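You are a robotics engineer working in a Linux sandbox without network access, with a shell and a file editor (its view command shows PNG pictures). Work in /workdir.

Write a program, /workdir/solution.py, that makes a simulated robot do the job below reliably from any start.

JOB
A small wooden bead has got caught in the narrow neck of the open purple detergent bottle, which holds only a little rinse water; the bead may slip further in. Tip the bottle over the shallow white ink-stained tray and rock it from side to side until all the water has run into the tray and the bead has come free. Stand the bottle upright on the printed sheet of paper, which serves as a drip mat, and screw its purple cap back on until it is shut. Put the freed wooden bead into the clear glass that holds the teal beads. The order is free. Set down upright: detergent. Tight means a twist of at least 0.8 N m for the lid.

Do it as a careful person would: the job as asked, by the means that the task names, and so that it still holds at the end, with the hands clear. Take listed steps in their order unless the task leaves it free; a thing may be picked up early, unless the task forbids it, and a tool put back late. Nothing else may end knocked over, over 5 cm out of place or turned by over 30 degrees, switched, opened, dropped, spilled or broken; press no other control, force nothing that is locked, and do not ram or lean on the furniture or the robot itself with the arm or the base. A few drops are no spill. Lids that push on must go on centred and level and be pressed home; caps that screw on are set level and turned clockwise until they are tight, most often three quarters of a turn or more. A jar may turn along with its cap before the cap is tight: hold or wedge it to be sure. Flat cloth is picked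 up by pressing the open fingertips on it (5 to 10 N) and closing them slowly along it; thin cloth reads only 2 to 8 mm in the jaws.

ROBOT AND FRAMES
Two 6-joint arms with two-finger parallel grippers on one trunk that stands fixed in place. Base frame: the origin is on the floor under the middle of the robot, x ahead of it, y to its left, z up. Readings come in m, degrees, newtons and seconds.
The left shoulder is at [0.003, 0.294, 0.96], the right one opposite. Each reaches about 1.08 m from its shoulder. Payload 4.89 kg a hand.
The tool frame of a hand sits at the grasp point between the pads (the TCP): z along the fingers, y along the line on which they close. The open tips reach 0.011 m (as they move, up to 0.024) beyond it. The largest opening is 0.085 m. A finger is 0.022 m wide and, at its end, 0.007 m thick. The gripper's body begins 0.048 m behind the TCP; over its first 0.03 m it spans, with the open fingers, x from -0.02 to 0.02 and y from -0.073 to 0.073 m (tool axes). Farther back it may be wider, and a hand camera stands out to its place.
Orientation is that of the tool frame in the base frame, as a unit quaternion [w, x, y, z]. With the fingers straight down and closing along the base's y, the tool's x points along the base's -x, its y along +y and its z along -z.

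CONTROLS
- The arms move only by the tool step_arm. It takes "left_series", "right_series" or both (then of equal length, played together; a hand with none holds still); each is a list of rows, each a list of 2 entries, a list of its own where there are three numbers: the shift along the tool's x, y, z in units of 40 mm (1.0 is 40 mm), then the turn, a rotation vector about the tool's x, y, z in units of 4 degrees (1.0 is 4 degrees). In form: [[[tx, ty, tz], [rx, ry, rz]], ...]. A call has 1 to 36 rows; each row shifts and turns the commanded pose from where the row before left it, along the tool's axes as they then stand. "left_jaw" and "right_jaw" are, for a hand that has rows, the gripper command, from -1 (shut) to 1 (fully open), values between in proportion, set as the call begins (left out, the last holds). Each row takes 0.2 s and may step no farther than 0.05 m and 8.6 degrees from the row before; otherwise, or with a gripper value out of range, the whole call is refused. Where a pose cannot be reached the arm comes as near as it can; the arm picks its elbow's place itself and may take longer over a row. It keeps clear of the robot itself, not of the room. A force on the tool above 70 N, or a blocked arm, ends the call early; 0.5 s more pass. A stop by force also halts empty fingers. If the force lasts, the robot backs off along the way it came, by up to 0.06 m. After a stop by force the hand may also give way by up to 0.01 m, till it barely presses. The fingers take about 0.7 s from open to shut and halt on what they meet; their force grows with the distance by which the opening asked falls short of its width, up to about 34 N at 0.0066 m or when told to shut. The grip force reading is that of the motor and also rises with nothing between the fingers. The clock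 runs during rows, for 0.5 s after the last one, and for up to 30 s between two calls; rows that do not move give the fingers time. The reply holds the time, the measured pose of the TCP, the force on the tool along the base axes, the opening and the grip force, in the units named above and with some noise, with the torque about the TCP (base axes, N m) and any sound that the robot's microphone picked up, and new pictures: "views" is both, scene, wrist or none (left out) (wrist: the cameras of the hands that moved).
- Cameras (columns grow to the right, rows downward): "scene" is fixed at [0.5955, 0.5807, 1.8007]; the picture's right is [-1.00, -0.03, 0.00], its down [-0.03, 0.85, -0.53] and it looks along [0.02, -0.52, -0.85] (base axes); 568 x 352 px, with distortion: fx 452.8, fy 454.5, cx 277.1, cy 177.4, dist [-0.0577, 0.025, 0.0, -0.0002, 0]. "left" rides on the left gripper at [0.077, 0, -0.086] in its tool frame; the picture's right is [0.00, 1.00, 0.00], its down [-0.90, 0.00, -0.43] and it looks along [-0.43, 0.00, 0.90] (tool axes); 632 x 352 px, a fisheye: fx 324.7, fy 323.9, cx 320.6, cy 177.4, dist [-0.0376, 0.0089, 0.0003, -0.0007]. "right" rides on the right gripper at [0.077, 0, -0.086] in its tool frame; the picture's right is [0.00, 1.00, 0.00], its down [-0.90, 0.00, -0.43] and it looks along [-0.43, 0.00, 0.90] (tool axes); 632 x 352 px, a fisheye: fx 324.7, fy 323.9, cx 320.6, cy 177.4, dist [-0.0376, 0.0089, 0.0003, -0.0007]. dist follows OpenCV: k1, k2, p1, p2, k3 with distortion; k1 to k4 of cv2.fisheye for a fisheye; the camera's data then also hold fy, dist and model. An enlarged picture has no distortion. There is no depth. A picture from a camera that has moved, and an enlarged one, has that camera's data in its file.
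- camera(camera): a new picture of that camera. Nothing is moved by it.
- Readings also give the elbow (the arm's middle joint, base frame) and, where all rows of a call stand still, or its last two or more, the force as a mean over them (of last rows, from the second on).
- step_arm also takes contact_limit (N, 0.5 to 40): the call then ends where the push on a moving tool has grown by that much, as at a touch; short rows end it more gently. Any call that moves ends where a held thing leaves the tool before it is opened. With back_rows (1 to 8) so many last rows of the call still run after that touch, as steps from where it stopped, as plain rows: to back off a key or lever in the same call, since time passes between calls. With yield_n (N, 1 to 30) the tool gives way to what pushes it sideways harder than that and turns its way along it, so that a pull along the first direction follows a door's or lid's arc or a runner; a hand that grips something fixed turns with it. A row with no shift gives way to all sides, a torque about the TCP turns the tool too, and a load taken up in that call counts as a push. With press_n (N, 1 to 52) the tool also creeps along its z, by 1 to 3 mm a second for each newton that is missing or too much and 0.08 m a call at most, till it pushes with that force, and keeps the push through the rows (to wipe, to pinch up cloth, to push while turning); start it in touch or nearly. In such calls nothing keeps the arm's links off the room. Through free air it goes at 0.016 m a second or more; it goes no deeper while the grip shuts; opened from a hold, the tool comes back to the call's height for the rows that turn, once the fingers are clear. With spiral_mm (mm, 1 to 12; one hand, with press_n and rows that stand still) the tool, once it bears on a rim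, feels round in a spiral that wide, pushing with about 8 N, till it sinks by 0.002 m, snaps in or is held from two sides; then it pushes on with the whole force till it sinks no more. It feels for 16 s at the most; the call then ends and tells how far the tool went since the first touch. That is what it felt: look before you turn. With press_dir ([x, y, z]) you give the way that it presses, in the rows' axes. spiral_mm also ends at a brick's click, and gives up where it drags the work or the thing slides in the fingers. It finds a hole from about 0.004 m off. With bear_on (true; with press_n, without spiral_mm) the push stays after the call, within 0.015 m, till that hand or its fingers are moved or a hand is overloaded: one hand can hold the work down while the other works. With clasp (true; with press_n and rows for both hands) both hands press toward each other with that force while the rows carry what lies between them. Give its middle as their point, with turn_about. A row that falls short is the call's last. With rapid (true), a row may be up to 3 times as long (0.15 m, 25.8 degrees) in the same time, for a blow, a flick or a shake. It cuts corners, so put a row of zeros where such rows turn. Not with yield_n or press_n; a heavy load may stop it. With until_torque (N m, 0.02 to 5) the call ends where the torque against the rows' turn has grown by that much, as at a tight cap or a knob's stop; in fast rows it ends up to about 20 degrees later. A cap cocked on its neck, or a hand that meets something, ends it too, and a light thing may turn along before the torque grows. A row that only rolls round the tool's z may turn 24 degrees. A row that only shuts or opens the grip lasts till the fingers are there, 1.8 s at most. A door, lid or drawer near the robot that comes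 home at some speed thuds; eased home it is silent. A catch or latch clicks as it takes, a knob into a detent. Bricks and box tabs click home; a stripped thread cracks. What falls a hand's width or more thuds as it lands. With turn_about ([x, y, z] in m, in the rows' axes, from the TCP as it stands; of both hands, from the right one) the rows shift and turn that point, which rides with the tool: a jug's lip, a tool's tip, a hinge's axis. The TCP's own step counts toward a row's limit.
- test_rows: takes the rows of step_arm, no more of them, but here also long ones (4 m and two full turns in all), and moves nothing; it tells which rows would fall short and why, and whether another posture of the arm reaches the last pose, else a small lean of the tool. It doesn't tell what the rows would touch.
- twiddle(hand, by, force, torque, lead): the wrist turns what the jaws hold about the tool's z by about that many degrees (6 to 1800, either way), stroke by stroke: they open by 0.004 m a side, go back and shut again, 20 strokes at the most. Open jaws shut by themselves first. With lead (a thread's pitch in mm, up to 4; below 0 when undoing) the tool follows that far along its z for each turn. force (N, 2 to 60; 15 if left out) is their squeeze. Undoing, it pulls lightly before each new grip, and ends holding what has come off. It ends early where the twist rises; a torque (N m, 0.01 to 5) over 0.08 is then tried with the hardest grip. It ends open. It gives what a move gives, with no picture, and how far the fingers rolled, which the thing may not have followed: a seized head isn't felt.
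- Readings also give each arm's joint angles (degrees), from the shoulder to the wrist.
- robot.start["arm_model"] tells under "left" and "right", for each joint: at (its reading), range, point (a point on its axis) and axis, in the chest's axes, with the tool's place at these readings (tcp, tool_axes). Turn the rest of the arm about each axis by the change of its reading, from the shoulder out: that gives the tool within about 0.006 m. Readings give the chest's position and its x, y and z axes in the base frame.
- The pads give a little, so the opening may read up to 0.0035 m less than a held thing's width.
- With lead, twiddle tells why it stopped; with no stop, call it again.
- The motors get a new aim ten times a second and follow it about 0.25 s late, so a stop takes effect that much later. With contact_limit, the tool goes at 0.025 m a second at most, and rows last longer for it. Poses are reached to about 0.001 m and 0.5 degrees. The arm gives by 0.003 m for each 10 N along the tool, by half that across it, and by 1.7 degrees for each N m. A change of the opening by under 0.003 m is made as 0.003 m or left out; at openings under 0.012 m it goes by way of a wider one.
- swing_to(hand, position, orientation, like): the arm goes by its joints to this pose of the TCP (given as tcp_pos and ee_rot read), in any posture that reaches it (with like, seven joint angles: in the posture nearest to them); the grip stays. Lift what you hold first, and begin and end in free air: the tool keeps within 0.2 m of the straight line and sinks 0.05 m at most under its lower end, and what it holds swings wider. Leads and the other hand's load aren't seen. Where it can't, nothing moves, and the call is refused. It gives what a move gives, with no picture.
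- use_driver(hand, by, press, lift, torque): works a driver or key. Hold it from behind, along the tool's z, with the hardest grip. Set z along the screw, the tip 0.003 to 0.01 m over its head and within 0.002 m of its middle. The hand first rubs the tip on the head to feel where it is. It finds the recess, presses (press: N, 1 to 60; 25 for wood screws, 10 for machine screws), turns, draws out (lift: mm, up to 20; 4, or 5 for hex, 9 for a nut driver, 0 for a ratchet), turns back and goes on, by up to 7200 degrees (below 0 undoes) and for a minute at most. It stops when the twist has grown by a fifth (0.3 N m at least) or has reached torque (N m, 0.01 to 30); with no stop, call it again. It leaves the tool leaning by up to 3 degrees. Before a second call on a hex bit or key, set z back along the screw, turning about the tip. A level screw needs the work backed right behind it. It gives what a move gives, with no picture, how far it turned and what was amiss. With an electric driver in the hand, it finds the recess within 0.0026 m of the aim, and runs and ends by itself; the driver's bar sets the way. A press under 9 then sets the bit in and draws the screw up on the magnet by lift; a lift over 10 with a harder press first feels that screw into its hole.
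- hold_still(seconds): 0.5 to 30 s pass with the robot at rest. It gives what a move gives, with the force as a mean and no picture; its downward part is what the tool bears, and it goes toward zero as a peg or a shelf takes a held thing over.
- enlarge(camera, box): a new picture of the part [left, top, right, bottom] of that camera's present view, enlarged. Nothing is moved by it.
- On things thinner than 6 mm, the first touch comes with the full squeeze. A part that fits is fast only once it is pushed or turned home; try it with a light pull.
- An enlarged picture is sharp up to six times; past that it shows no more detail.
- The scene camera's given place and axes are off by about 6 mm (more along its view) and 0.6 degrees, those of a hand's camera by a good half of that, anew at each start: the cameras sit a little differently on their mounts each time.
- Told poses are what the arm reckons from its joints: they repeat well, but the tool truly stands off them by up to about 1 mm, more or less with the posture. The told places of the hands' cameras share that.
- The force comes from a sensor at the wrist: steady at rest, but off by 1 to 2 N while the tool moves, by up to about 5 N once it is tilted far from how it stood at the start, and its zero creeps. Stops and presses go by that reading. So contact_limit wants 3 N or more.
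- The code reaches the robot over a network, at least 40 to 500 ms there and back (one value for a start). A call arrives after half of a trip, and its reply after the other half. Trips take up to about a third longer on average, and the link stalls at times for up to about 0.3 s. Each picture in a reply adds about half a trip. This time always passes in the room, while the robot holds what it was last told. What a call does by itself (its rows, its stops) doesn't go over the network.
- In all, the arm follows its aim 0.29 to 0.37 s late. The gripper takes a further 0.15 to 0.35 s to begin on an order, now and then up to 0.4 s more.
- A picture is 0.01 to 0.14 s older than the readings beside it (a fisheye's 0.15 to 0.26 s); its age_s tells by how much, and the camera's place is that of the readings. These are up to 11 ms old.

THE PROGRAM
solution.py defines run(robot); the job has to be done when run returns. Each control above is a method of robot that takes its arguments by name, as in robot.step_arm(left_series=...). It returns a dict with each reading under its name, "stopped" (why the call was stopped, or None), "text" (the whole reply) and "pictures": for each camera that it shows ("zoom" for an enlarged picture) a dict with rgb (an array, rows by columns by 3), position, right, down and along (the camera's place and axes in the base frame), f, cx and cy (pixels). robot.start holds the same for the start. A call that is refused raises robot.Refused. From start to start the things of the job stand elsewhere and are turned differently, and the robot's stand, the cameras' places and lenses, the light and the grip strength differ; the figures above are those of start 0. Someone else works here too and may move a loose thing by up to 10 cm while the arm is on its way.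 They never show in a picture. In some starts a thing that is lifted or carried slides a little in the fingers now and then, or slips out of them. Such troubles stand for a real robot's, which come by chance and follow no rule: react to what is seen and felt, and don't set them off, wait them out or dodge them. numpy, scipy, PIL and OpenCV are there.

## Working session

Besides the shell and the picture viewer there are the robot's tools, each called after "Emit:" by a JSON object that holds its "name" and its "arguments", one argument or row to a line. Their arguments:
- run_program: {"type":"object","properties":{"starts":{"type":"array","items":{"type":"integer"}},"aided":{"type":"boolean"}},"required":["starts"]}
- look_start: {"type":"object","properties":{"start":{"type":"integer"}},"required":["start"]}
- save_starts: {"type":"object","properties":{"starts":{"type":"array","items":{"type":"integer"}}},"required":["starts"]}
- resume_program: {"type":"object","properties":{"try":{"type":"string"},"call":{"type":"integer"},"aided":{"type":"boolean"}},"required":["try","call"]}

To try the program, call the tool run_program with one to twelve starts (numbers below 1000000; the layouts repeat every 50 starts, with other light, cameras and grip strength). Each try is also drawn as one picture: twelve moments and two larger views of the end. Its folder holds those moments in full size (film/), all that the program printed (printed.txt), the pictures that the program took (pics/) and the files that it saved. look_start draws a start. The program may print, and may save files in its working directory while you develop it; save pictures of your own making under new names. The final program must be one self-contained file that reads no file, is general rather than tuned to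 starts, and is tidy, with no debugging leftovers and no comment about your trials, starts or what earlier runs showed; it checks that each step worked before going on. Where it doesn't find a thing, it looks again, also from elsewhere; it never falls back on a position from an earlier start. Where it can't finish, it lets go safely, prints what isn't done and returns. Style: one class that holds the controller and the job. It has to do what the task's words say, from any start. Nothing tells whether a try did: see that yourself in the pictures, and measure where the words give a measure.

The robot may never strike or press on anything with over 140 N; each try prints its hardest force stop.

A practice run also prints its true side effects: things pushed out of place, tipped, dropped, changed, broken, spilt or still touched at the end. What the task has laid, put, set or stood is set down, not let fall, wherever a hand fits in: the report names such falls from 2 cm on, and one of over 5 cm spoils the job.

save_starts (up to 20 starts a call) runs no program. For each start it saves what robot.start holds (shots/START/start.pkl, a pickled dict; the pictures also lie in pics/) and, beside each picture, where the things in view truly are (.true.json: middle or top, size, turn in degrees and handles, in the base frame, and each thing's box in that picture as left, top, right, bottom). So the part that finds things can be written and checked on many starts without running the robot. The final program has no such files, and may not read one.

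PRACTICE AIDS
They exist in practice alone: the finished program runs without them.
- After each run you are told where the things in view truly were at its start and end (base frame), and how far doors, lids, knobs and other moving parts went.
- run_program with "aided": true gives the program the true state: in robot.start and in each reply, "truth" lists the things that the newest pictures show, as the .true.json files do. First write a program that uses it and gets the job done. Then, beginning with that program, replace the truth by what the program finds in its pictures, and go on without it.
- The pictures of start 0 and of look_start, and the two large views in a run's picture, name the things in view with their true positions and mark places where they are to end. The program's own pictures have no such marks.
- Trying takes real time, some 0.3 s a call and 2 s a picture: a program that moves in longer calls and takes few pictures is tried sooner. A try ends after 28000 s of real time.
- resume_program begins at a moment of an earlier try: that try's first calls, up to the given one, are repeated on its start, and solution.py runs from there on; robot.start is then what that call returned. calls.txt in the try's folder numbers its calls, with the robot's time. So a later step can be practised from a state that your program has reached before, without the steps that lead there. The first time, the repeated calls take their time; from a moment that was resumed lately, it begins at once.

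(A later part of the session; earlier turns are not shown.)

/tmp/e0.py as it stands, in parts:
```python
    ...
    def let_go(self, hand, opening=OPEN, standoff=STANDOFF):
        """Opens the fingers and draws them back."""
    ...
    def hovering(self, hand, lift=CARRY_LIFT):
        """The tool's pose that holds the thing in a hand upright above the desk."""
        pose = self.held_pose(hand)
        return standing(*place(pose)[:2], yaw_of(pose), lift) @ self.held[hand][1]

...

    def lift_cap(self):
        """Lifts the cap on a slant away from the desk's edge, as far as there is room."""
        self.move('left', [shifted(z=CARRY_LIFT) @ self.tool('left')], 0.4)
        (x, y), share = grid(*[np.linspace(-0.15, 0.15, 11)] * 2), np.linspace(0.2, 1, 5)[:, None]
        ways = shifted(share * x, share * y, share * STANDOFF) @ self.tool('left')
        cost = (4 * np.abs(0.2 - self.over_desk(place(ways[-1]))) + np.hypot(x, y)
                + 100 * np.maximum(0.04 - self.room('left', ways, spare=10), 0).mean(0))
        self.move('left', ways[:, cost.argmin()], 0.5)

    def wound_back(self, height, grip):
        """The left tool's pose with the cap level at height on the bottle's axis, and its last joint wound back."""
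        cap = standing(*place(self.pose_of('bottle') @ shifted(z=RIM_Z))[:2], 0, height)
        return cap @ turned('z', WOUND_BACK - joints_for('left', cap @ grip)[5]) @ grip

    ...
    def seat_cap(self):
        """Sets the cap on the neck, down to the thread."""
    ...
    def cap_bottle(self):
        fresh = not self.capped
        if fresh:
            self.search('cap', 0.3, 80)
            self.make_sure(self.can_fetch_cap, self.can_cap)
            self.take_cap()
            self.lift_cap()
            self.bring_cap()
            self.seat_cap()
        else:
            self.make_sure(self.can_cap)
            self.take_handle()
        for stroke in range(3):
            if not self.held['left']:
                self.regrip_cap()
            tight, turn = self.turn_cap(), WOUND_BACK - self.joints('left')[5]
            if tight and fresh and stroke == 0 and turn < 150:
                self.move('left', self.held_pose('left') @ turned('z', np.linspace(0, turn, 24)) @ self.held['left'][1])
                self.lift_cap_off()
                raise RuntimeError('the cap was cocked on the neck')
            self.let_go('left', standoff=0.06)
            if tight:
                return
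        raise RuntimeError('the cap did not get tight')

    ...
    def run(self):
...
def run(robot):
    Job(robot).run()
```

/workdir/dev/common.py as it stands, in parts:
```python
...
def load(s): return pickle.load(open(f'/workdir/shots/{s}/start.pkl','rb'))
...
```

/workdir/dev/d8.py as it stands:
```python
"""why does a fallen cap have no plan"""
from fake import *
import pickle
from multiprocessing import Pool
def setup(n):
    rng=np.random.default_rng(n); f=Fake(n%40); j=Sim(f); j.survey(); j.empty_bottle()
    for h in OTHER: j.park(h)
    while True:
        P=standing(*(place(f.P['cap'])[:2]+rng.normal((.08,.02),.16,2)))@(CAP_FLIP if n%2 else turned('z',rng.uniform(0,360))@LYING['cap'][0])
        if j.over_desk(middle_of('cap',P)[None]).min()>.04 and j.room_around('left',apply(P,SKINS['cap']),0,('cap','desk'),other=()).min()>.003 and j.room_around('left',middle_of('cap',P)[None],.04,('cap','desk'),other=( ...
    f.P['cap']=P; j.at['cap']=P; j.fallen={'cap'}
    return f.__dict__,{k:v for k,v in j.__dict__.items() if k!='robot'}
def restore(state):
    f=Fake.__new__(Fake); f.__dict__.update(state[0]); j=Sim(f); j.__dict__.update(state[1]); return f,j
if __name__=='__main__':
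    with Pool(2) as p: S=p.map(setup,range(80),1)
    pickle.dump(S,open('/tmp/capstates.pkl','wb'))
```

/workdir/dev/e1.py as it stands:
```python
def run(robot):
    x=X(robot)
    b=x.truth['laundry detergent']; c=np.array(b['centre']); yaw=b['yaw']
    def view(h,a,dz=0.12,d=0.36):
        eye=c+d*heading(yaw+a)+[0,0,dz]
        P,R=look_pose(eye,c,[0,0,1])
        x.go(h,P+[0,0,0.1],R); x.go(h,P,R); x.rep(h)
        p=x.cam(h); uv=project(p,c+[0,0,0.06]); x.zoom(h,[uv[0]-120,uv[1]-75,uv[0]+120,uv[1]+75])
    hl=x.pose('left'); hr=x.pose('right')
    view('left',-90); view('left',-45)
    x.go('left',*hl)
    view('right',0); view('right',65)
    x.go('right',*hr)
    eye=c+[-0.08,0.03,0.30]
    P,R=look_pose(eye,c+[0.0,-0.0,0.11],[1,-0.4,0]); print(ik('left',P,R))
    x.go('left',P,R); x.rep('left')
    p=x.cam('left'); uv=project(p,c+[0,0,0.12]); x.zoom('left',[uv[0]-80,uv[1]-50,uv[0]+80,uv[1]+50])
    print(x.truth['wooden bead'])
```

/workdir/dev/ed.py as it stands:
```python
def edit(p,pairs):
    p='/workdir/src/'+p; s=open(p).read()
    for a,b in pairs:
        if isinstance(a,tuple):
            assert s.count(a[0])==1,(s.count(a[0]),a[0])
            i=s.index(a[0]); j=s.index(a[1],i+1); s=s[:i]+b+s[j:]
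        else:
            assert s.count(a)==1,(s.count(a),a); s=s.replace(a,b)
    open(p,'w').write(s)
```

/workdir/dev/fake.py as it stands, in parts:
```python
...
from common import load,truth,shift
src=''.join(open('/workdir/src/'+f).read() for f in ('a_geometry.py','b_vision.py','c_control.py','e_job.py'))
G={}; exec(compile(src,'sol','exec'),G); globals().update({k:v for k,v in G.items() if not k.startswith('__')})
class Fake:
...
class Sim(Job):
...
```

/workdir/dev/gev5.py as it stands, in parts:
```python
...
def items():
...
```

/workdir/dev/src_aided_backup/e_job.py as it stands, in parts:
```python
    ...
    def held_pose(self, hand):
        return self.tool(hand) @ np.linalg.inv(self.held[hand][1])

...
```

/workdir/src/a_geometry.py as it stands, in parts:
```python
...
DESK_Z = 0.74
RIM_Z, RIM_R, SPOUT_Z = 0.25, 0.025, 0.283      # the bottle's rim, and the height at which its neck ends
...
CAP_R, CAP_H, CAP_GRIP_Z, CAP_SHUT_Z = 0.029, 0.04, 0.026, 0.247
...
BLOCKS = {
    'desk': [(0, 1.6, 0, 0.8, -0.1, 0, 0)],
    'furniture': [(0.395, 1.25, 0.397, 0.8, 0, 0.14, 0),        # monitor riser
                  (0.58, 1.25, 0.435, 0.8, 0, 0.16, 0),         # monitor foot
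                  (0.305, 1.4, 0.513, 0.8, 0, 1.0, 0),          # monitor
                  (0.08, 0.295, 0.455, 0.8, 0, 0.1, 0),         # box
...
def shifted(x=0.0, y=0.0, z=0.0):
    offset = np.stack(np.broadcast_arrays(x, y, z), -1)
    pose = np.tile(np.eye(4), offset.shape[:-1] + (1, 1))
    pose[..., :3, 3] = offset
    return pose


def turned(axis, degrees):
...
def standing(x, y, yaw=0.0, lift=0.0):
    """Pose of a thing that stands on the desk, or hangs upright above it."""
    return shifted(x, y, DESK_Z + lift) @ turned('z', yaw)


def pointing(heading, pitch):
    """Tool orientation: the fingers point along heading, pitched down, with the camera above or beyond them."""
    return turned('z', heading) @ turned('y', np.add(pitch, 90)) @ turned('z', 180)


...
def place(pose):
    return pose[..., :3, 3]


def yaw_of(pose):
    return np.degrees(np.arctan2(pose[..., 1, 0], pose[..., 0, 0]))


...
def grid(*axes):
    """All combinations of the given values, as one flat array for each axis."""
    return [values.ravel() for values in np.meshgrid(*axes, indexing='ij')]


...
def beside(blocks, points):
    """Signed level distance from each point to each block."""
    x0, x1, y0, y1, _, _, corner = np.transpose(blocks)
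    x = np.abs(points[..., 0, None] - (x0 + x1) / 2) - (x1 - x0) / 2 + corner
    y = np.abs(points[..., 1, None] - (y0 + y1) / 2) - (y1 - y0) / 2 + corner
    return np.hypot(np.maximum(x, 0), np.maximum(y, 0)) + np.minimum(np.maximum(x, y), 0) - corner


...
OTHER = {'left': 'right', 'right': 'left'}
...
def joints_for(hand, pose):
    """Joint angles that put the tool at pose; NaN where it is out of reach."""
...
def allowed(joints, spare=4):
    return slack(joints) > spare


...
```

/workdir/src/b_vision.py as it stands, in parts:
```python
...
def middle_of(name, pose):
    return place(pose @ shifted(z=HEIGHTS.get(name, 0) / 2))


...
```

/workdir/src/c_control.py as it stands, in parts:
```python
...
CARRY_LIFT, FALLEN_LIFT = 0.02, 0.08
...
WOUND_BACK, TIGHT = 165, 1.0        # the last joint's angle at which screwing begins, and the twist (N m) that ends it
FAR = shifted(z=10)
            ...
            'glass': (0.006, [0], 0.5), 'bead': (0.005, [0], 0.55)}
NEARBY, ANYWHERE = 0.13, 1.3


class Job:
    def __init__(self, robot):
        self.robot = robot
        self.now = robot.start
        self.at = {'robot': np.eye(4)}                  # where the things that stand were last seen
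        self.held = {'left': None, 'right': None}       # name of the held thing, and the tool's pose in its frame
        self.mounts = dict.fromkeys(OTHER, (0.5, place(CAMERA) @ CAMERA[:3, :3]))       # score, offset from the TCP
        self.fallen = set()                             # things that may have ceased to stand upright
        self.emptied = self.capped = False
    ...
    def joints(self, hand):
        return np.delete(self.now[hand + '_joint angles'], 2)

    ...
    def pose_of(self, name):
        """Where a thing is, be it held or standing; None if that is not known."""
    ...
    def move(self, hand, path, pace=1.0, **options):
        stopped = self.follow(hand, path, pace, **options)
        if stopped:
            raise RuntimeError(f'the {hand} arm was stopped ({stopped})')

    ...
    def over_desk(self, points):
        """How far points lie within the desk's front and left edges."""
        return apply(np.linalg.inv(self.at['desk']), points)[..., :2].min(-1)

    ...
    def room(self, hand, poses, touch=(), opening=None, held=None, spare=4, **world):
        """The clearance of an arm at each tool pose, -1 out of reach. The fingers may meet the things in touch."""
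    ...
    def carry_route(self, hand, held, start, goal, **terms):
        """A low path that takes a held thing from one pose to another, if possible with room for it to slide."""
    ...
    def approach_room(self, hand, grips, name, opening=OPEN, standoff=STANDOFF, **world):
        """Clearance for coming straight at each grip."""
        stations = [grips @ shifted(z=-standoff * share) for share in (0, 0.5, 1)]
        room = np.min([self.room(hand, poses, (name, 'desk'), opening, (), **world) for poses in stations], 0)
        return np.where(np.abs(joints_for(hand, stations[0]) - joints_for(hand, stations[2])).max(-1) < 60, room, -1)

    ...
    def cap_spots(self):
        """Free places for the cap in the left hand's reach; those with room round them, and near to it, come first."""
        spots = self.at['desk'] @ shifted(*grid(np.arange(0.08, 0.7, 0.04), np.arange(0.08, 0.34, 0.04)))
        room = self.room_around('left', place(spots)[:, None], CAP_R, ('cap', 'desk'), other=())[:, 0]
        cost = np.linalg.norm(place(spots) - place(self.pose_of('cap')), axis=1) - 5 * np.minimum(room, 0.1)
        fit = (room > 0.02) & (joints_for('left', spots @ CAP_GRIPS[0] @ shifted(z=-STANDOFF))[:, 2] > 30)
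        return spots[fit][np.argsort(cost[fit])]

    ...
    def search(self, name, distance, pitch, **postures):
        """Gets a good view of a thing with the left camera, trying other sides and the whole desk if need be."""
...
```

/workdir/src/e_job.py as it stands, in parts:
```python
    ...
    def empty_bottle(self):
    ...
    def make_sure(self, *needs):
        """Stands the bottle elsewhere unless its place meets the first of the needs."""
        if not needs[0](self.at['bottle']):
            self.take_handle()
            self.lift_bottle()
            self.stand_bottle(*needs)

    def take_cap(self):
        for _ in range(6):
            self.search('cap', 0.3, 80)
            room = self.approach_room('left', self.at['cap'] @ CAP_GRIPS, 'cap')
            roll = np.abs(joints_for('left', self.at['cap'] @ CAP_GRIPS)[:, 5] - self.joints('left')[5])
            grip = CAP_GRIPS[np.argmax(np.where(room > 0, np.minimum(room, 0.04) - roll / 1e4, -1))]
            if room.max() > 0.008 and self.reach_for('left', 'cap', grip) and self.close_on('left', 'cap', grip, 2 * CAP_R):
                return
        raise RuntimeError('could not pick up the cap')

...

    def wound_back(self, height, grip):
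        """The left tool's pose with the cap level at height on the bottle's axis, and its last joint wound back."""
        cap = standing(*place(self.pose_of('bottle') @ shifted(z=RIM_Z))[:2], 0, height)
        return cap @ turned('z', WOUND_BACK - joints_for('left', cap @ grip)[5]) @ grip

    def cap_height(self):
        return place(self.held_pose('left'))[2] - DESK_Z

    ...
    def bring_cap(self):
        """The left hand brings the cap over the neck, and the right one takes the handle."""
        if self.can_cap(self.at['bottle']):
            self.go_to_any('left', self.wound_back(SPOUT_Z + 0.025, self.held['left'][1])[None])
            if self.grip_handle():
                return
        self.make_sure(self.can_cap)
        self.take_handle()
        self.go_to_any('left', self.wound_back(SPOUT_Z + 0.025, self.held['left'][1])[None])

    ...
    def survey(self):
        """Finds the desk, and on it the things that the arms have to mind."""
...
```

```bash
cd /workdir/dev; export OMP_NUM_THREADS=1 OPENBLAS_NUM_THREADS=1; cp /tmp/c0.py ../src/c_control.py; cat > d11.py <<'E'
from d8 import *
S=pickle.load(open('/tmp/capstates.pkl','rb'))
h,p,r=grid(np.arange(0,360,15),(-70,-55,-45,-35,-25,-15,0,15,25,35,45,55,70,90),(0,180))
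side=shifted(z=CAP_H/2)@pointing(h,p)@turned('z',r)@shifted(z=-.008)
h2,r2=grid(np.arange(0,360,7.5),(90,-90))
ends=shifted(z=CAP_H/2)@pointing(h2,0)@turned('z',r2)@shifted(z=-.02)
for n in (3,18,24,38,40,44,48,54,55,59):
    f,j=restore(S[n]); P=f.P['cap']; out=[]
    for hand in OTHER:
        for nm,G_,op in (('side',side,.085),('end',ends,.065)):
            T=P@G_; q=joints_for(hand,T); ok=allowed(q,4)
            rm=np.where(j.room(hand,T,('cap',),op,(),other=(),things={'bottle':FAR})>.002,j.approach_room(hand,T,'cap',op,other=(),things={'bottle':FAR}),-1)
            good=rm>.006
            out.append('%s-%s reach %d clear %d %s el %s|'%(hand[0],nm,ok.sum(),good.sum(),sorted(set(np.degrees(np.arcsin(-T[good][:,2,2])).round().astype(int).tolist()))[:6],q[good][:,2].max().round() if good.any() else ''))
    print(n,'lying' if abs(P[2,2])<.5 else 'flip',middle_of('cap',P).round(2)[:2],*out)
E
python3 d11.py
```

```text
3 flip [ 1.09 -0.41] l-side reach 0 clear 0 [] el | l-end reach 0 clear 0 [] el | r-side reach 19 clear 0 [] el | r-end reach 16 clear 0 [] el |
18 lying [0.71 0.09] l-side reach 246 clear 19 [34, 43, 52, 61, 69, 75] el 80.0| l-end reach 18 clear 9 [52, 60, 67, 68, 75, 82] el 107.0| r-side reach 204 clear 0 [] el | r-end reach 31 clear 5 [38, 45, 52] el 42.0|
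24 lying [0.98 0.05] l-side reach 96 clear 0 [] el | l-end reach 12 clear 9 [30, 38, 45, 52, 60] el 31.0| r-side reach 28 clear 0 [] el | r-end reach 8 clear 0 [] el |
38 lying [1.   0.02] l-side reach 46 clear 0 [] el | l-end reach 9 clear 2 [53, 60] el 39.0| r-side reach 50 clear 0 [] el | r-end reach 0 clear 0 [] el |
40 lying [ 0.96 -0.24] l-side reach 0 clear 0 [] el | l-end reach 0 clear 0 [] el | r-side reach 144 clear 0 [] el | r-end reach 21 clear 2 [22, 30] el 33.0|
44 lying [ 1.03 -0.02] l-side reach 4 clear 0 [] el | l-end reach 8 clear 0 [] el | r-side reach 32 clear 0 [] el | r-end reach 0 clear 0 [] el |
48 lying [1.06 0.02] l-side reach 0 clear 0 [] el | l-end reach 0 clear 0 [] el | r-side reach 0 clear 0 [] el | r-end reach 0 clear 0 [] el |
54 lying [ 1.05 -0.08] l-side reach 0 clear 0 [] el | l-end reach 0 clear 0 [] el | r-side reach 38 clear 0 [] el | r-end reach 0 clear 0 [] el |
55 flip [ 1.01 -0.19] l-side reach 0 clear 0 [] el | l-end reach 0 clear 0 [] el | r-side reach 58 clear 0 [] el | r-end reach 26 clear 0 [] el |
59 flip [ 1.07 -0.  ] l-side reach 0 clear 0 [] el | l-end reach 0 clear 0 [] el | r-side reach 0 clear 0 [] el | r-end reach 0 clear 0 [] el |
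```

```bash
cd /workdir/dev; python3 - <<'E'
from ed import edit
edit('e_job.py',[
(('    def lift_cap(self):','    def wound_back('),'''    def carry_cap(self):
        """Carries the cap low over the desk to a place beside the bottle, far from the edges, where it can rise."""
        self.move('left', [self.hovering('left')], 0.4)
        start = self.held_pose('left')
        spots = standing(*place(self.cap_spots()).T[:2], yaw_of(start), CARRY_LIFT)
        room = self.room('left', shifted(z=np.linspace(0, SPOUT_Z, 6))[:, None] @ spots @ self.held['left'][1]).min(0)
        cost = (np.linalg.norm(place(spots) - place(self.at['bottle']), axis=1)
                + 2 * np.maximum(0.2 - self.over_desk(place(spots)), 0) + 30 * np.maximum(0.045 - room, 0))
        for spot in spots[np.argsort(cost)[:4]]:
            path = self.carry_route('left', self.held['left'], start, spot)
            if path is not None:
                self.move('left', path, 0.5)
                return

'''),
("            self.lift_cap()\n","            self.carry_cap()\n"),
("""            self.seat_cap()
        else:""","""            self.seat_cap()
            if place(self.held['left'][1])[2] > CAP_H - 0.004:      # it has slid down to the fingertips
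                self.let_go('left', standoff=0.06)
        else:"""),
])
E
cat > cx.py <<'E'
"""the cap's way from its place to the neck"""
from fake import *
import inspect
from multiprocessing import Pool
def one(n):
    f=Fake(n%40,np.random.default_rng(n) if n>=40 else None); j=Sim(f); rec=[]; orig=f.step_arm
    def step(**a):
        T=f.T['left'].copy(); st=[x.function for x in inspect.stack(0)]
        if 'left_series' in a and f.hold.get('left',[None])[0]=='cap' and not 'seat_cap' in st and not j.capped:
            for t,r in a['left_series']:
                D=shifted(*np.multiply(t,.04)); D[:3,:3]=Rotation.from_rotvec(np.multiply(r,4),degrees=True).as_matrix(); T=T@D
                P=T@f.hold['left'][1]; rec.append(('bring_cap' in st,place(P)[2]-DESK_Z,j.over_desk(place(P)[None])[0],np.degrees(np.arccos(min(1,P[2,2]))),beside(BLOCKS['tray'],place(np.linalg.inv(j.at['tray'])@P))[0]))
        return orig(**a)
    f.step_arm=step; buf=io.StringIO()
    with contextlib.redirect_stdout(buf): j.run()
    return n,buf.getvalue(),np.array(rec)
with Pool(2) as p: A=p.map(one,range(int(sys.argv[1]),int(sys.argv[2])),1)
for n,out,r in A:
    a,b=r[r[:,0]==0],r[r[:,0]==1]
    print(n,out[:100],'low n%d h%.0f e%.0f | up n%d h%.0f e%.0f tilt %.0f tray %.0f'%(len(a),100*a[:,1].max(),100*a[-1,2],len(b),100*b[:,1].max(),100*b[:,2].min(),b[:,3].max(),100*b[:,4].min()))
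r=np.concatenate([a[2] for a in A]); print('high rows',(r[:,1]>.04).sum()/len(A),'high near edge',((r[:,1]>.04)&(r[:,2]<.1)).sum()/len(A),'high over tray',((r[:,1]>.04)&(r[:,4]<.03)).sum()/len(A))
E
export OMP_NUM_THREADS=1 OPENBLAS_NUM_THREADS=1; python3 cx.py 0 40; cp ../src/e_job.py /tmp/e1.py; cp /tmp/e0.py ../src/e_job.py; python3 cx.py 0 40 | tail -1; cp /tmp/e1.py ../src/e_job.py
```

```text
0  low n15 h5 e16 | up n81 h33 e16 tilt 4 tray -4
1  low n31 h5 e24 | up n62 h33 e24 tilt 23 tray 3
2  low n49 h15 e8 | up n40 h35 e6 tilt 7 tray 14
3  low n49 h17 e12 | up n78 h34 e8 tilt 20 tray 11
4  low n28 h8 e28 | up n58 h34 e16 tilt 7 tray 9
5  low n38 h8 e16 | up n60 h40 e12 tilt 20 tray 0
6  low n27 h7 e28 | up n62 h31 e16 tilt 6 tray -1
7  low n34 h8 e20 | up n75 h41 e15 tilt 7 tray 8
8  low n18 h6 e20 | up n34 h34 e20 tilt 9 tray -4
9  low n37 h7 e24 | up n75 h32 e24 tilt 9 tray 5
10  low n51 h16 e12 | up n58 h44 e6 tilt 33 tray 10
11  low n35 h6 e24 | up n46 h47 e24 tilt 35 tray 9
12  low n35 h6 e24 | up n50 h31 e24 tilt 7 tray 5
13  low n12 h5 e12 | up n116 h33 e12 tilt 8 tray 5
14  low n30 h7 e16 | up n50 h35 e5 tilt 18 tray 10
15  low n23 h6 e28 | up n50 h33 e16 tilt 5 tray 2
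16  low n21 h5 e20 | up n38 h31 e16 tilt 3 tray -5
17  low n36 h8 e20 | up n78 h31 e3 tilt 17 tray 9
18  low n22 h6 e16 | up n120 h31 e13 tilt 8 tray 5
19  low n43 h10 e20 | up n54 h31 e20 tilt 7 tray 1
20  low n26 h9 e24 | up n58 h32 e12 tilt 6 tray 7
21  low n45 h8 e12 | up n116 h41 e12 tilt 16 tray 14
22  low n41 h9 e12 | up n56 h34 e9 tilt 6 tray 6
23  low n27 h7 e16 | up n75 h35 e16 tilt 12 tray 0
24  low n43 h8 e8 | up n70 h45 e8 tilt 29 tray 12
25  low n20 h6 e12 | up n52 h35 e12 tilt 22 tray 13
26  low n43 h15 e24 | up n78 h34 e24 tilt 13 tray -1
27  low n34 h11 e16 | up n116 h44 e11 tilt 11 tray 7
28  low n29 h10 e8 | up n116 h34 e8 tilt 6 tray 7
29  low n33 h5 e24 | up n56 h31 e24 tilt 11 tray 0
30  low n21 h6 e20 | up n81 h32 e16 tilt 7 tray -3
31  low n35 h9 e24 | up n34 h33 e14 tilt 10 tray 3
32  low n31 h8 e32 | up n62 h32 e16 tilt 10 tray 7
33  low n14 h5 e16 | up n81 h32 e16 tilt 4 tray 2
34  low n27 h10 e24 | up n68 h31 e16 tilt 9 tray 6
35  low n29 h7 e20 | up n75 h35 e20 tilt 12 tray 2
36  low n21 h7 e20 | up n90 h31 e16 tilt 7 tray 2
37  low n34 h10 e24 | up n75 h35 e18 tilt 6 tray 7
38  low n16 h5 e16 | up n40 h33 e11 tilt 13 tray 4
39  low n30 h8 e16 | up n54 h31 e7 tilt 4 tray 8
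high rows 79.05 high near edge 14.75 high over tray 10.375
high rows 74.025 high near edge 13.85 high over tray 12.2
```

```bash
cd /workdir/dev; python3 - <<'E'
from ed import edit
edit('e_job.py',[
(('    def carry_cap(self):','    def cap_height('),'''    def carry_cap(self):
        """Carries the cap low over the desk to the bottle, and lifts it there, away from the desk's edges and the tray."""
        self.move('left', [self.hovering('left')], 0.4)
        grip, spots = self.held['left'][1], self.cap_spots()
        rising = shifted(z=np.linspace(CARRY_LIFT, SPOUT_Z + 0.025, 8))[:, None] @ wound_back(spots, grip)
        room = self.room('left', rising, ('desk',)).min(0)
        cost = (np.linalg.norm(place(spots) - place(self.at['bottle']), axis=1) + 30 * np.maximum(0.045 - room, 0)
                + 2 * np.maximum(0.2 - self.over_desk(place(spots)), 0))
        for index in np.argsort(np.where(room > 0.02, cost, np.inf))[:min(4, (room > 0.02).sum())]:
            path = self.carry_route('left', self.held['left'], self.held_pose('left'),
                                    rising[0, index] @ np.linalg.inv(grip), touch=('desk',))
            if path is not None:
                self.move('left', path, 0.5)
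                self.move('left', rising[:, index], 0.6)
                return

    def on_neck(self, height, grip):
        """The left tool's pose, wound back, with the cap level at height on the bottle's axis."""
        return wound_back(standing(*place(self.pose_of('bottle') @ shifted(z=RIM_Z))[:2], 0, height), grip)

'''),
("[:, 5] - self.joints('left')[5])","[:, 5] - WOUND_BACK)"),
])
s=open('../src/e_job.py').read().replace('self.wound_back(','self.on_neck('); open('../src/e_job.py','w').write(s)
edit('c_control.py',[("""NEARBY, ANYWHERE = 0.13, 1.3

""","""NEARBY, ANYWHERE = 0.13, 1.3


def wound_back(cap, grip):
    \"\"\"The left tool's pose on a cap that is turned till the last joint has its whole range left for screwing.\"\"\"
    return cap @ turned('z', WOUND_BACK - joints_for('left', cap @ grip)[..., 5]) @ grip

""")])
E
export OMP_NUM_THREADS=1 OPENBLAS_NUM_THREADS=1; python3 cx.py 0 40
```

```text
0  low n31 h31 e12 | up n22 h32 e12 tilt 0 tray 3
1  low n61 h31 e12 | up n24 h34 e12 tilt 0 tray -1
2  low n33 h31 e8 | up n24 h33 e8 tilt 0 tray -1
3  low n35 h31 e20 | up n26 h34 e20 tilt 0 tray -2
4  low n50 h31 e28 | up n21 h34 e16 tilt 0 tray 6
5  low n61 h31 e12 | up n16 h32 e12 tilt 1 tray 8
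6  low n31 h31 e8 | up n26 h34 e8 tilt 0 tray -2
7  low n3 h2 e7 | up n28 h33 e7 tilt 11 tray 13
8  low n35 h31 e20 | up n21 h32 e20 tilt 0 tray -2
9  low n56 h31 e16 | up n15 h33 e16 tilt 1 tray 9
10  low n73 h31 e8 | up n15 h33 e8 tilt 2 tray 13
11  low n56 h31 e24 | up n15 h33 e24 tilt 1 tray 9
12  low n65 h31 e20 | up n15 h33 e20 tilt 1 tray 11
13  low n34 h31 e8 | up n26 h34 e8 tilt 0 tray 3
14  low n45 h31 e8 | up n16 h32 e8 tilt 0 tray 11
15  low n35 h31 e20 | up n24 h32 e16 tilt 0 tray -2
16  low n33 h31 e12 | up n29 h36 e12 tilt 0 tray -2
17  low n56 h31 e16 | up n15 h33 e16 tilt 1 tray 10
18  low n71 h31 e8 | up n14 h32 e8 tilt 0 tray 13
19  low n69 h31 e20 | up n23 h33 e20 tilt 0 tray 3
20  low n40 h31 e24 | up n19 h33 e12 tilt 0 tray 4
21  low n65 h31 e8 | up n16 h33 e8 tilt 0 tray 14
22  low n65 h31 e8 | up n16 h32 e8 tilt 0 tray 10
23  low n53 h31 e16 | up n15 h33 e16 tilt 0 tray 6
24  low n33 h31 e8 | up n24 h33 e8 tilt 0 tray 1
25  low n47 h31 e8 | up n15 h34 e8 tilt 4 tray 10
26  low n52 h31 e8 | up n16 h33 e8 tilt 2 tray 2
27  low n73 h31 e8 | up n28 h35 e8 tilt 0 tray -3
28  low n44 h31 e8 | up n16 h34 e8 tilt 2 tray 8
29  low n63 h31 e20 | up n15 h32 e20 tilt 1 tray 10
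30  low n35 h31 e20 | up n29 h36 e16 tilt 0 tray -3
31  low n67 h31 e24 | up n15 h33 e24 tilt 2 tray 8
32  low n35 h31 e8 | up n26 h35 e8 tilt 0 tray -4
33  low n27 h31 e8 | up n24 h33 e8 tilt 0 tray 6
34  low n49 h31 e28 | up n21 h34 e16 tilt 0 tray 7
35  low n52 h31 e12 | up n16 h33 e12 tilt 0 tray 9
36  low n35 h31 e20 | up n29 h36 e16 tilt 0 tray 2
37  low n49 h31 e8 | up n16 h33 e8 tilt 1 tray 19
38  low n75 h31 e8 | up n17 h32 e8 tilt 0 tray 15
39  low n63 h31 e20 | up n23 h33 e20 tilt 0 tray -4
high rows 47.025 high near edge 13.725 high over tray 4.675
```

```bash
cd /workdir/dev; sed -i 's/+ 2 \* np.maximum(0.2 - self.over_desk(place(spots)), 0))/+ 6 * np.maximum(0.2 - self.over_desk(place(spots)), 0))/; s/+ 30 \* np.maximum(0.045 - room, 0)$/+ 20 * np.maximum(0.04 - room, 0)/' ../src/e_job.py; cat > cy.py <<'E'
from fake import *
for n in map(int,sys.argv[1:]):
    f=Fake(n); j=Sim(f); j.survey(); j.empty_bottle(); j.search('cap',.3,80); j.make_sure(j.can_fetch_cap,j.can_cap); j.take_cap(); j.move('left',[j.hovering('left')])
    grip,spots=j.held['left'][1],j.cap_spots()
    rising=shifted(z=np.linspace(CARRY_LIFT,SPOUT_Z+.025,8))[:,None]@wound_back(spots,grip)
    room=j.room('left',rising,('desk',)); D=np.linalg.inv(j.at['desk'])
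    print(n,'q6',j.joints('left')[5].round(),{k:place(D@v)[:2].round(2).tolist() for k,v in j.at.items() if k in('bottle','tray','glass')},'cap',place(D@j.held_pose('left'))[:2].round(2))
    M={tuple(np.round(place(D@s)[:2],2)):r for s,r in zip(spots,room.min(0))}
    for b in np.arange(.32,.07,-.04): print(' '.join('%4.0f'%(1000*M[(round(a,2),round(b,2))]) if (round(a,2),round(b,2)) in M and M[(round(a,2),round(b,2))]>-.9 else '   x' if (round(a,2),round(b,2)) in M else '   .' for a in np.arange(.08,.7,.04)))
E
export OMP_NUM_THREADS=1 OPENBLAS_NUM_THREADS=1; python3 cy.py 2 7 10 21 24 2>&1 | cut -c1-150
```

```text
2 q6 160.0 {'tray': [0.44, 0.23], 'glass': [0.09, 0.3], 'bottle': [0.24, 0.2]} cap [0.52 0.07]
   .    .    .    .    .    .  -47  -30    .    .    .    .    x    .    .    .
   .    .    .    .    .    .    .    .    .    .    .    .    x    .    .    .
   .    .    .    .    .    .    .    .    .    .    .    .    x    .    .    .
  14  -22    .    .    .    .    .    .    .    .    .    .    7    x    .    .
  18  -23    .    .    .    .    .    .    .    .    .    .   12    x    .    .
  23   -3    .    .    .    .    .  -48    .    .    .   15   23    x    .    .
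  31    4  -23    .    .    .    3  -36  -56  -28    7   30   40    x    .    .
7 q6 157.0 {'tray': [0.28, 0.35], 'glass': [0.19, 0.16], 'bottle': [0.44, 0.24]} cap [0.52 0.07]
  49   51   24    .    .    .    .    .    .    .    .    .    .    .    .    .
  52   32   25    .    .    .    .    .    .    .    .    .    .    .    .    .
  24   -3    .    .    .    .  -27    .    .    .    .    .    x    .    .    .
   9    .    .    .    .   15  -22    .    .    .    .    .    x    .    .    .
  16    .    .    .    .   20   -3    .    .    .    .    .    x    x    .    .
  21    .    .    .    .   12    3  -22    .    .    .    1  -38    x    .    .
  24   21    .    .  -13   20   27   18   15    5    7   14  -14    x    .    .
10 q6 158.0 {'tray': [0.39, 0.15], 'glass': [0.19, 0.12], 'bottle': [0.28, 0.32]} cap [0.52 0.07]
  51    9  -32    .    .    .    .    .  -51    x    x    .    .    .    .    .
  57   17  -23    .    .    .    .    .  -44  -56    x    .    .    .    .    .
  54   29   -2  -34    .    .    .    .    .    .    .    x    .    .    .    .
  30   -1    .    .    .    .    .    .    .    .    .    x    .    .    .    .
  20    .    .    .    .    .    .    .    .    .    .    x    .    .    .    .
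  23    .    .    .    .    .    .    .    .    .    .   30    x    .    .    .
  21    .    .    .    .   10    .    .    .    .    .   40    x    .    .    .
21 q6 160.0 {'tray': [0.48, 0.32], 'glass': [0.16, 0.28], 'bottle': [0.28, 0.24]} cap [0.52 0.07]
 -13    .    .    .    .    .    .    .    .    .    .    .    .    .    .    .
   .    .    .    .    .    .    .    .    .    .    .    .    .    .    .    .
  21    .    .    .    .    .    .    .  -51    .    .    .    .    .    .    .
  21   19    .    .    .    .    .    .  -47  -56  -28  -23   -6    x    .    .
  29   12   -9    .    .    .    .   -5  -44  -56  -39  -14    7    x    .    .
  55   24   -0  -31    .    .    .    7  -32  -53  -29    6   27    x    .    .
  75   43   23   13   17    5    9   20  -10  -20   -5   26   50    x    .    .
24 q6 160.0 {'tray': [0.41, 0.27], 'glass': [0.05, 0.26], 'bottle': [0.24, 0.2]} cap [0.52 0.07]
   .   17  -10    .    .    .    .    .    .    .    .    x    x    .    .    .
   .    .    .    .    .    .    .    .    .    .    .    .    x    .    .    .
   .    .    .    .    .    .    .    .    .    .    .    .    x    .    .    .
   .  -22    .    .    .    .    .    .    .    .    .    4    7    x    .    .
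   1  -23    .    .    .    .    .  -47    .    .  -16    8   12    x    .    .
  23   -3    .    .    .    .    .  -48  -56  -36  -10   15   23    x    .    .
  31    4  -23    .    .    .    3  -36  -56  -28    7   30   40    x    .    .
```

```bash
cd /workdir/dev; python3 - <<'E'
from ed import edit
edit('e_job.py',[
(('    def carry_cap(self):','    def on_neck('),'''    def carry_cap(self):
        """Carries the cap low over the desk toward the bottle, and lifts it where it is far from the desk's edges."""
        self.move('left', [self.hovering('left')], 0.4)
        start, grip = self.held_pose('left'), self.held['left'][1]
        spots = (self.cap_spots()[:, None] @ turned('z', np.arange(0, 360, 30))).reshape(-1, 4, 4)
        rising = shifted(z=np.linspace(CARRY_LIFT, SPOUT_Z + 0.025, 8))[:, None] @ spots
        room, wound = self.room('left', rising @ grip, ('desk',)).min(0), joints_for('left', spots @ grip)[:, 5]
        cost = (np.linalg.norm(place(spots) - place(self.at['bottle']), axis=1) + (WOUND_BACK - wound) / 1000
                + 5 * np.maximum(0.2 - self.over_desk(place(spots)), 0) + 15 * np.maximum(0.04 - room, 0))
        able = np.flatnonzero((room > 0.02) & (np.abs(wound - self.joints('left')[5]) < 150))
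        for index in able[np.argsort(cost[able])][:6]:
            path = self.carry_route('left', self.held['left'], start, rising[0, index], touch=('desk',))
            if path is not None:
                self.move('left', path, 0.5)
                self.move('left', rising[:, index] @ grip, 0.6)
                return

'''),
(('    def on_neck(','    def cap_height('),'''    def wound_back(self, height, grip):
        """The left tool's pose with the cap level at height on the bottle's axis, and its last joint wound back."""
        cap = standing(*place(self.pose_of('bottle') @ shifted(z=RIM_Z))[:2], 0, height)
        return cap @ turned('z', WOUND_BACK - joints_for('left', cap @ grip)[5]) @ grip

'''),
("[:, 5] - WOUND_BACK)","[:, 5] - WOUND_BACK / 2)"),
])
s=open('../src/e_job.py').read().replace('self.on_neck(','self.wound_back('); open('../src/e_job.py','w').write(s)
edit('c_control.py',[(("def wound_back(cap","class Job"),"")])
E
sed -n 30,38p ../src/c_control.py; export OMP_NUM_THREADS=1 OPENBLAS_NUM_THREADS=1; time python3 cx.py 0 40
```

```text
class Job:
    def __init__(self, robot):
        self.robot = robot
        self.now = robot.start
        self.at = {'robot': np.eye(4)}                  # where the things that stand were last seen
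        self.held = {'left': None, 'right': None}       # name of the held thing, and the tool's pose in its frame
        self.mounts = dict.fromkeys(OTHER, (0.5, place(CAMERA) @ CAMERA[:3, :3]))       # score, offset from the TCP
        self.fallen = set()                             # things that may have ceased to stand upright
0  low n55 h31 e16 | up n21 h32 e16 tilt 0 tray 1
1  low n67 h31 e28 | up n29 h34 e24 tilt 4 tray 7
2  low n67 h31 e8 | up n21 h33 e8 tilt 1 tray 14
3  low n55 h31 e20 | up n26 h34 e20 tilt 0 tray -2
4  low n55 h31 e28 | up n19 h33 e16 tilt 0 tray 6
5  low n55 h31 e20 | up n22 h33 e20 tilt 0 tray 14
6  low n56 h31 e28 | up n24 h35 e16 tilt 0 tray -1
7  low n58 h31 e20 | up n50 h34 e20 tilt 2 tray 8
8  low n55 h31 e20 | up n21 h32 e20 tilt 0 tray -2
9  low n49 h31 e20 | up n54 h33 e20 tilt 1 tray 8
10  low n67 h31 e12 | up n28 h32 e12 tilt 1 tray 13
11  low n81 h31 e24 | up n15 h34 e24 tilt 2 tray 9
12  low n81 h31 e20 | up n15 h33 e20 tilt 1 tray 11
13  low n55 h31 e12 | up n26 h35 e12 tilt 0 tray 0
14  low n67 h31 e32 | up n44 h33 e24 tilt 3 tray 20
15  low n55 h31 e20 | up n24 h32 e16 tilt 0 tray -2
16  low n65 h31 e32 | up n18 h33 e16 tilt 0 tray 5
17  low n69 h31 e20 | up n15 h33 e20 tilt 1 tray 7
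18  low n55 h31 e16 | up n21 h33 e16 tilt 0 tray 11
19  low n61 h31 e20 | up n23 h33 e20 tilt 0 tray -0
20  low n55 h31 e28 | up n18 h33 e12 tilt 0 tray 6
21  low n63 h31 e12 | up n21 h33 e12 tilt 1 tray 14
22  low n55 h31 e12 | up n24 h33 e12 tilt 0 tray 11
23  low n81 h31 e20 | up n17 h33 e20 tilt 0 tray 1
24  low n69 h31 e8 | up n21 h33 e8 tilt 1 tray 13
25  low n51 h31 e12 | up n21 h33 e12 tilt 4 tray 13
26  low n83 h31 e24 | up n18 h33 e24 tilt 2 tray -1
27  low n56 h31 e24 | up n33 h35 e21 tilt 4 tray 8
28  low n53 h31 e20 | up n44 h33 e20 tilt 1 tray 6
29  low n61 h31 e24 | up n29 h33 e24 tilt 3 tray 8
30  low n55 h31 e20 | up n25 h34 e16 tilt 0 tray -5
31  low n81 h31 e24 | up n15 h33 e24 tilt 2 tray 8
32  low n56 h31 e28 | up n20 h32 e16 tilt 0 tray 4
33  low n56 h31 e16 | up n26 h35 e16 tilt 0 tray 2
34  low n49 h31 e28 | up n21 h34 e16 tilt 0 tray 7
35  low n54 h31 e20 | up n27 h33 e20 tilt 2 tray 5
36  low n55 h31 e20 | up n25 h34 e16 tilt 0 tray 4
37  low n61 h31 e24 | up n33 h36 e23 tilt 4 tray 7
38  low n79 h31 e16 | up n54 h34 e16 tilt 3 tray 15
39  low n58 h31 e24 | up n20 h33 e24 tilt 0 tray -3
high rows 56.5 high near edge 5.725 high over tray 5.45
real	4m54.039s
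user	8m17.620s
sys	0m26.440s
```

```bash
cd /workdir; wc -l src/*.py; ls runs | tail -5
```

```text
  248 src/a_geometry.py
  277 src/b_vision.py
  379 src/c_control.py
  658 src/e_job.py
  117 src/z_dev.py
 1679 total
045_start67
045_start68
045_start77
045_start79
045_start81
```

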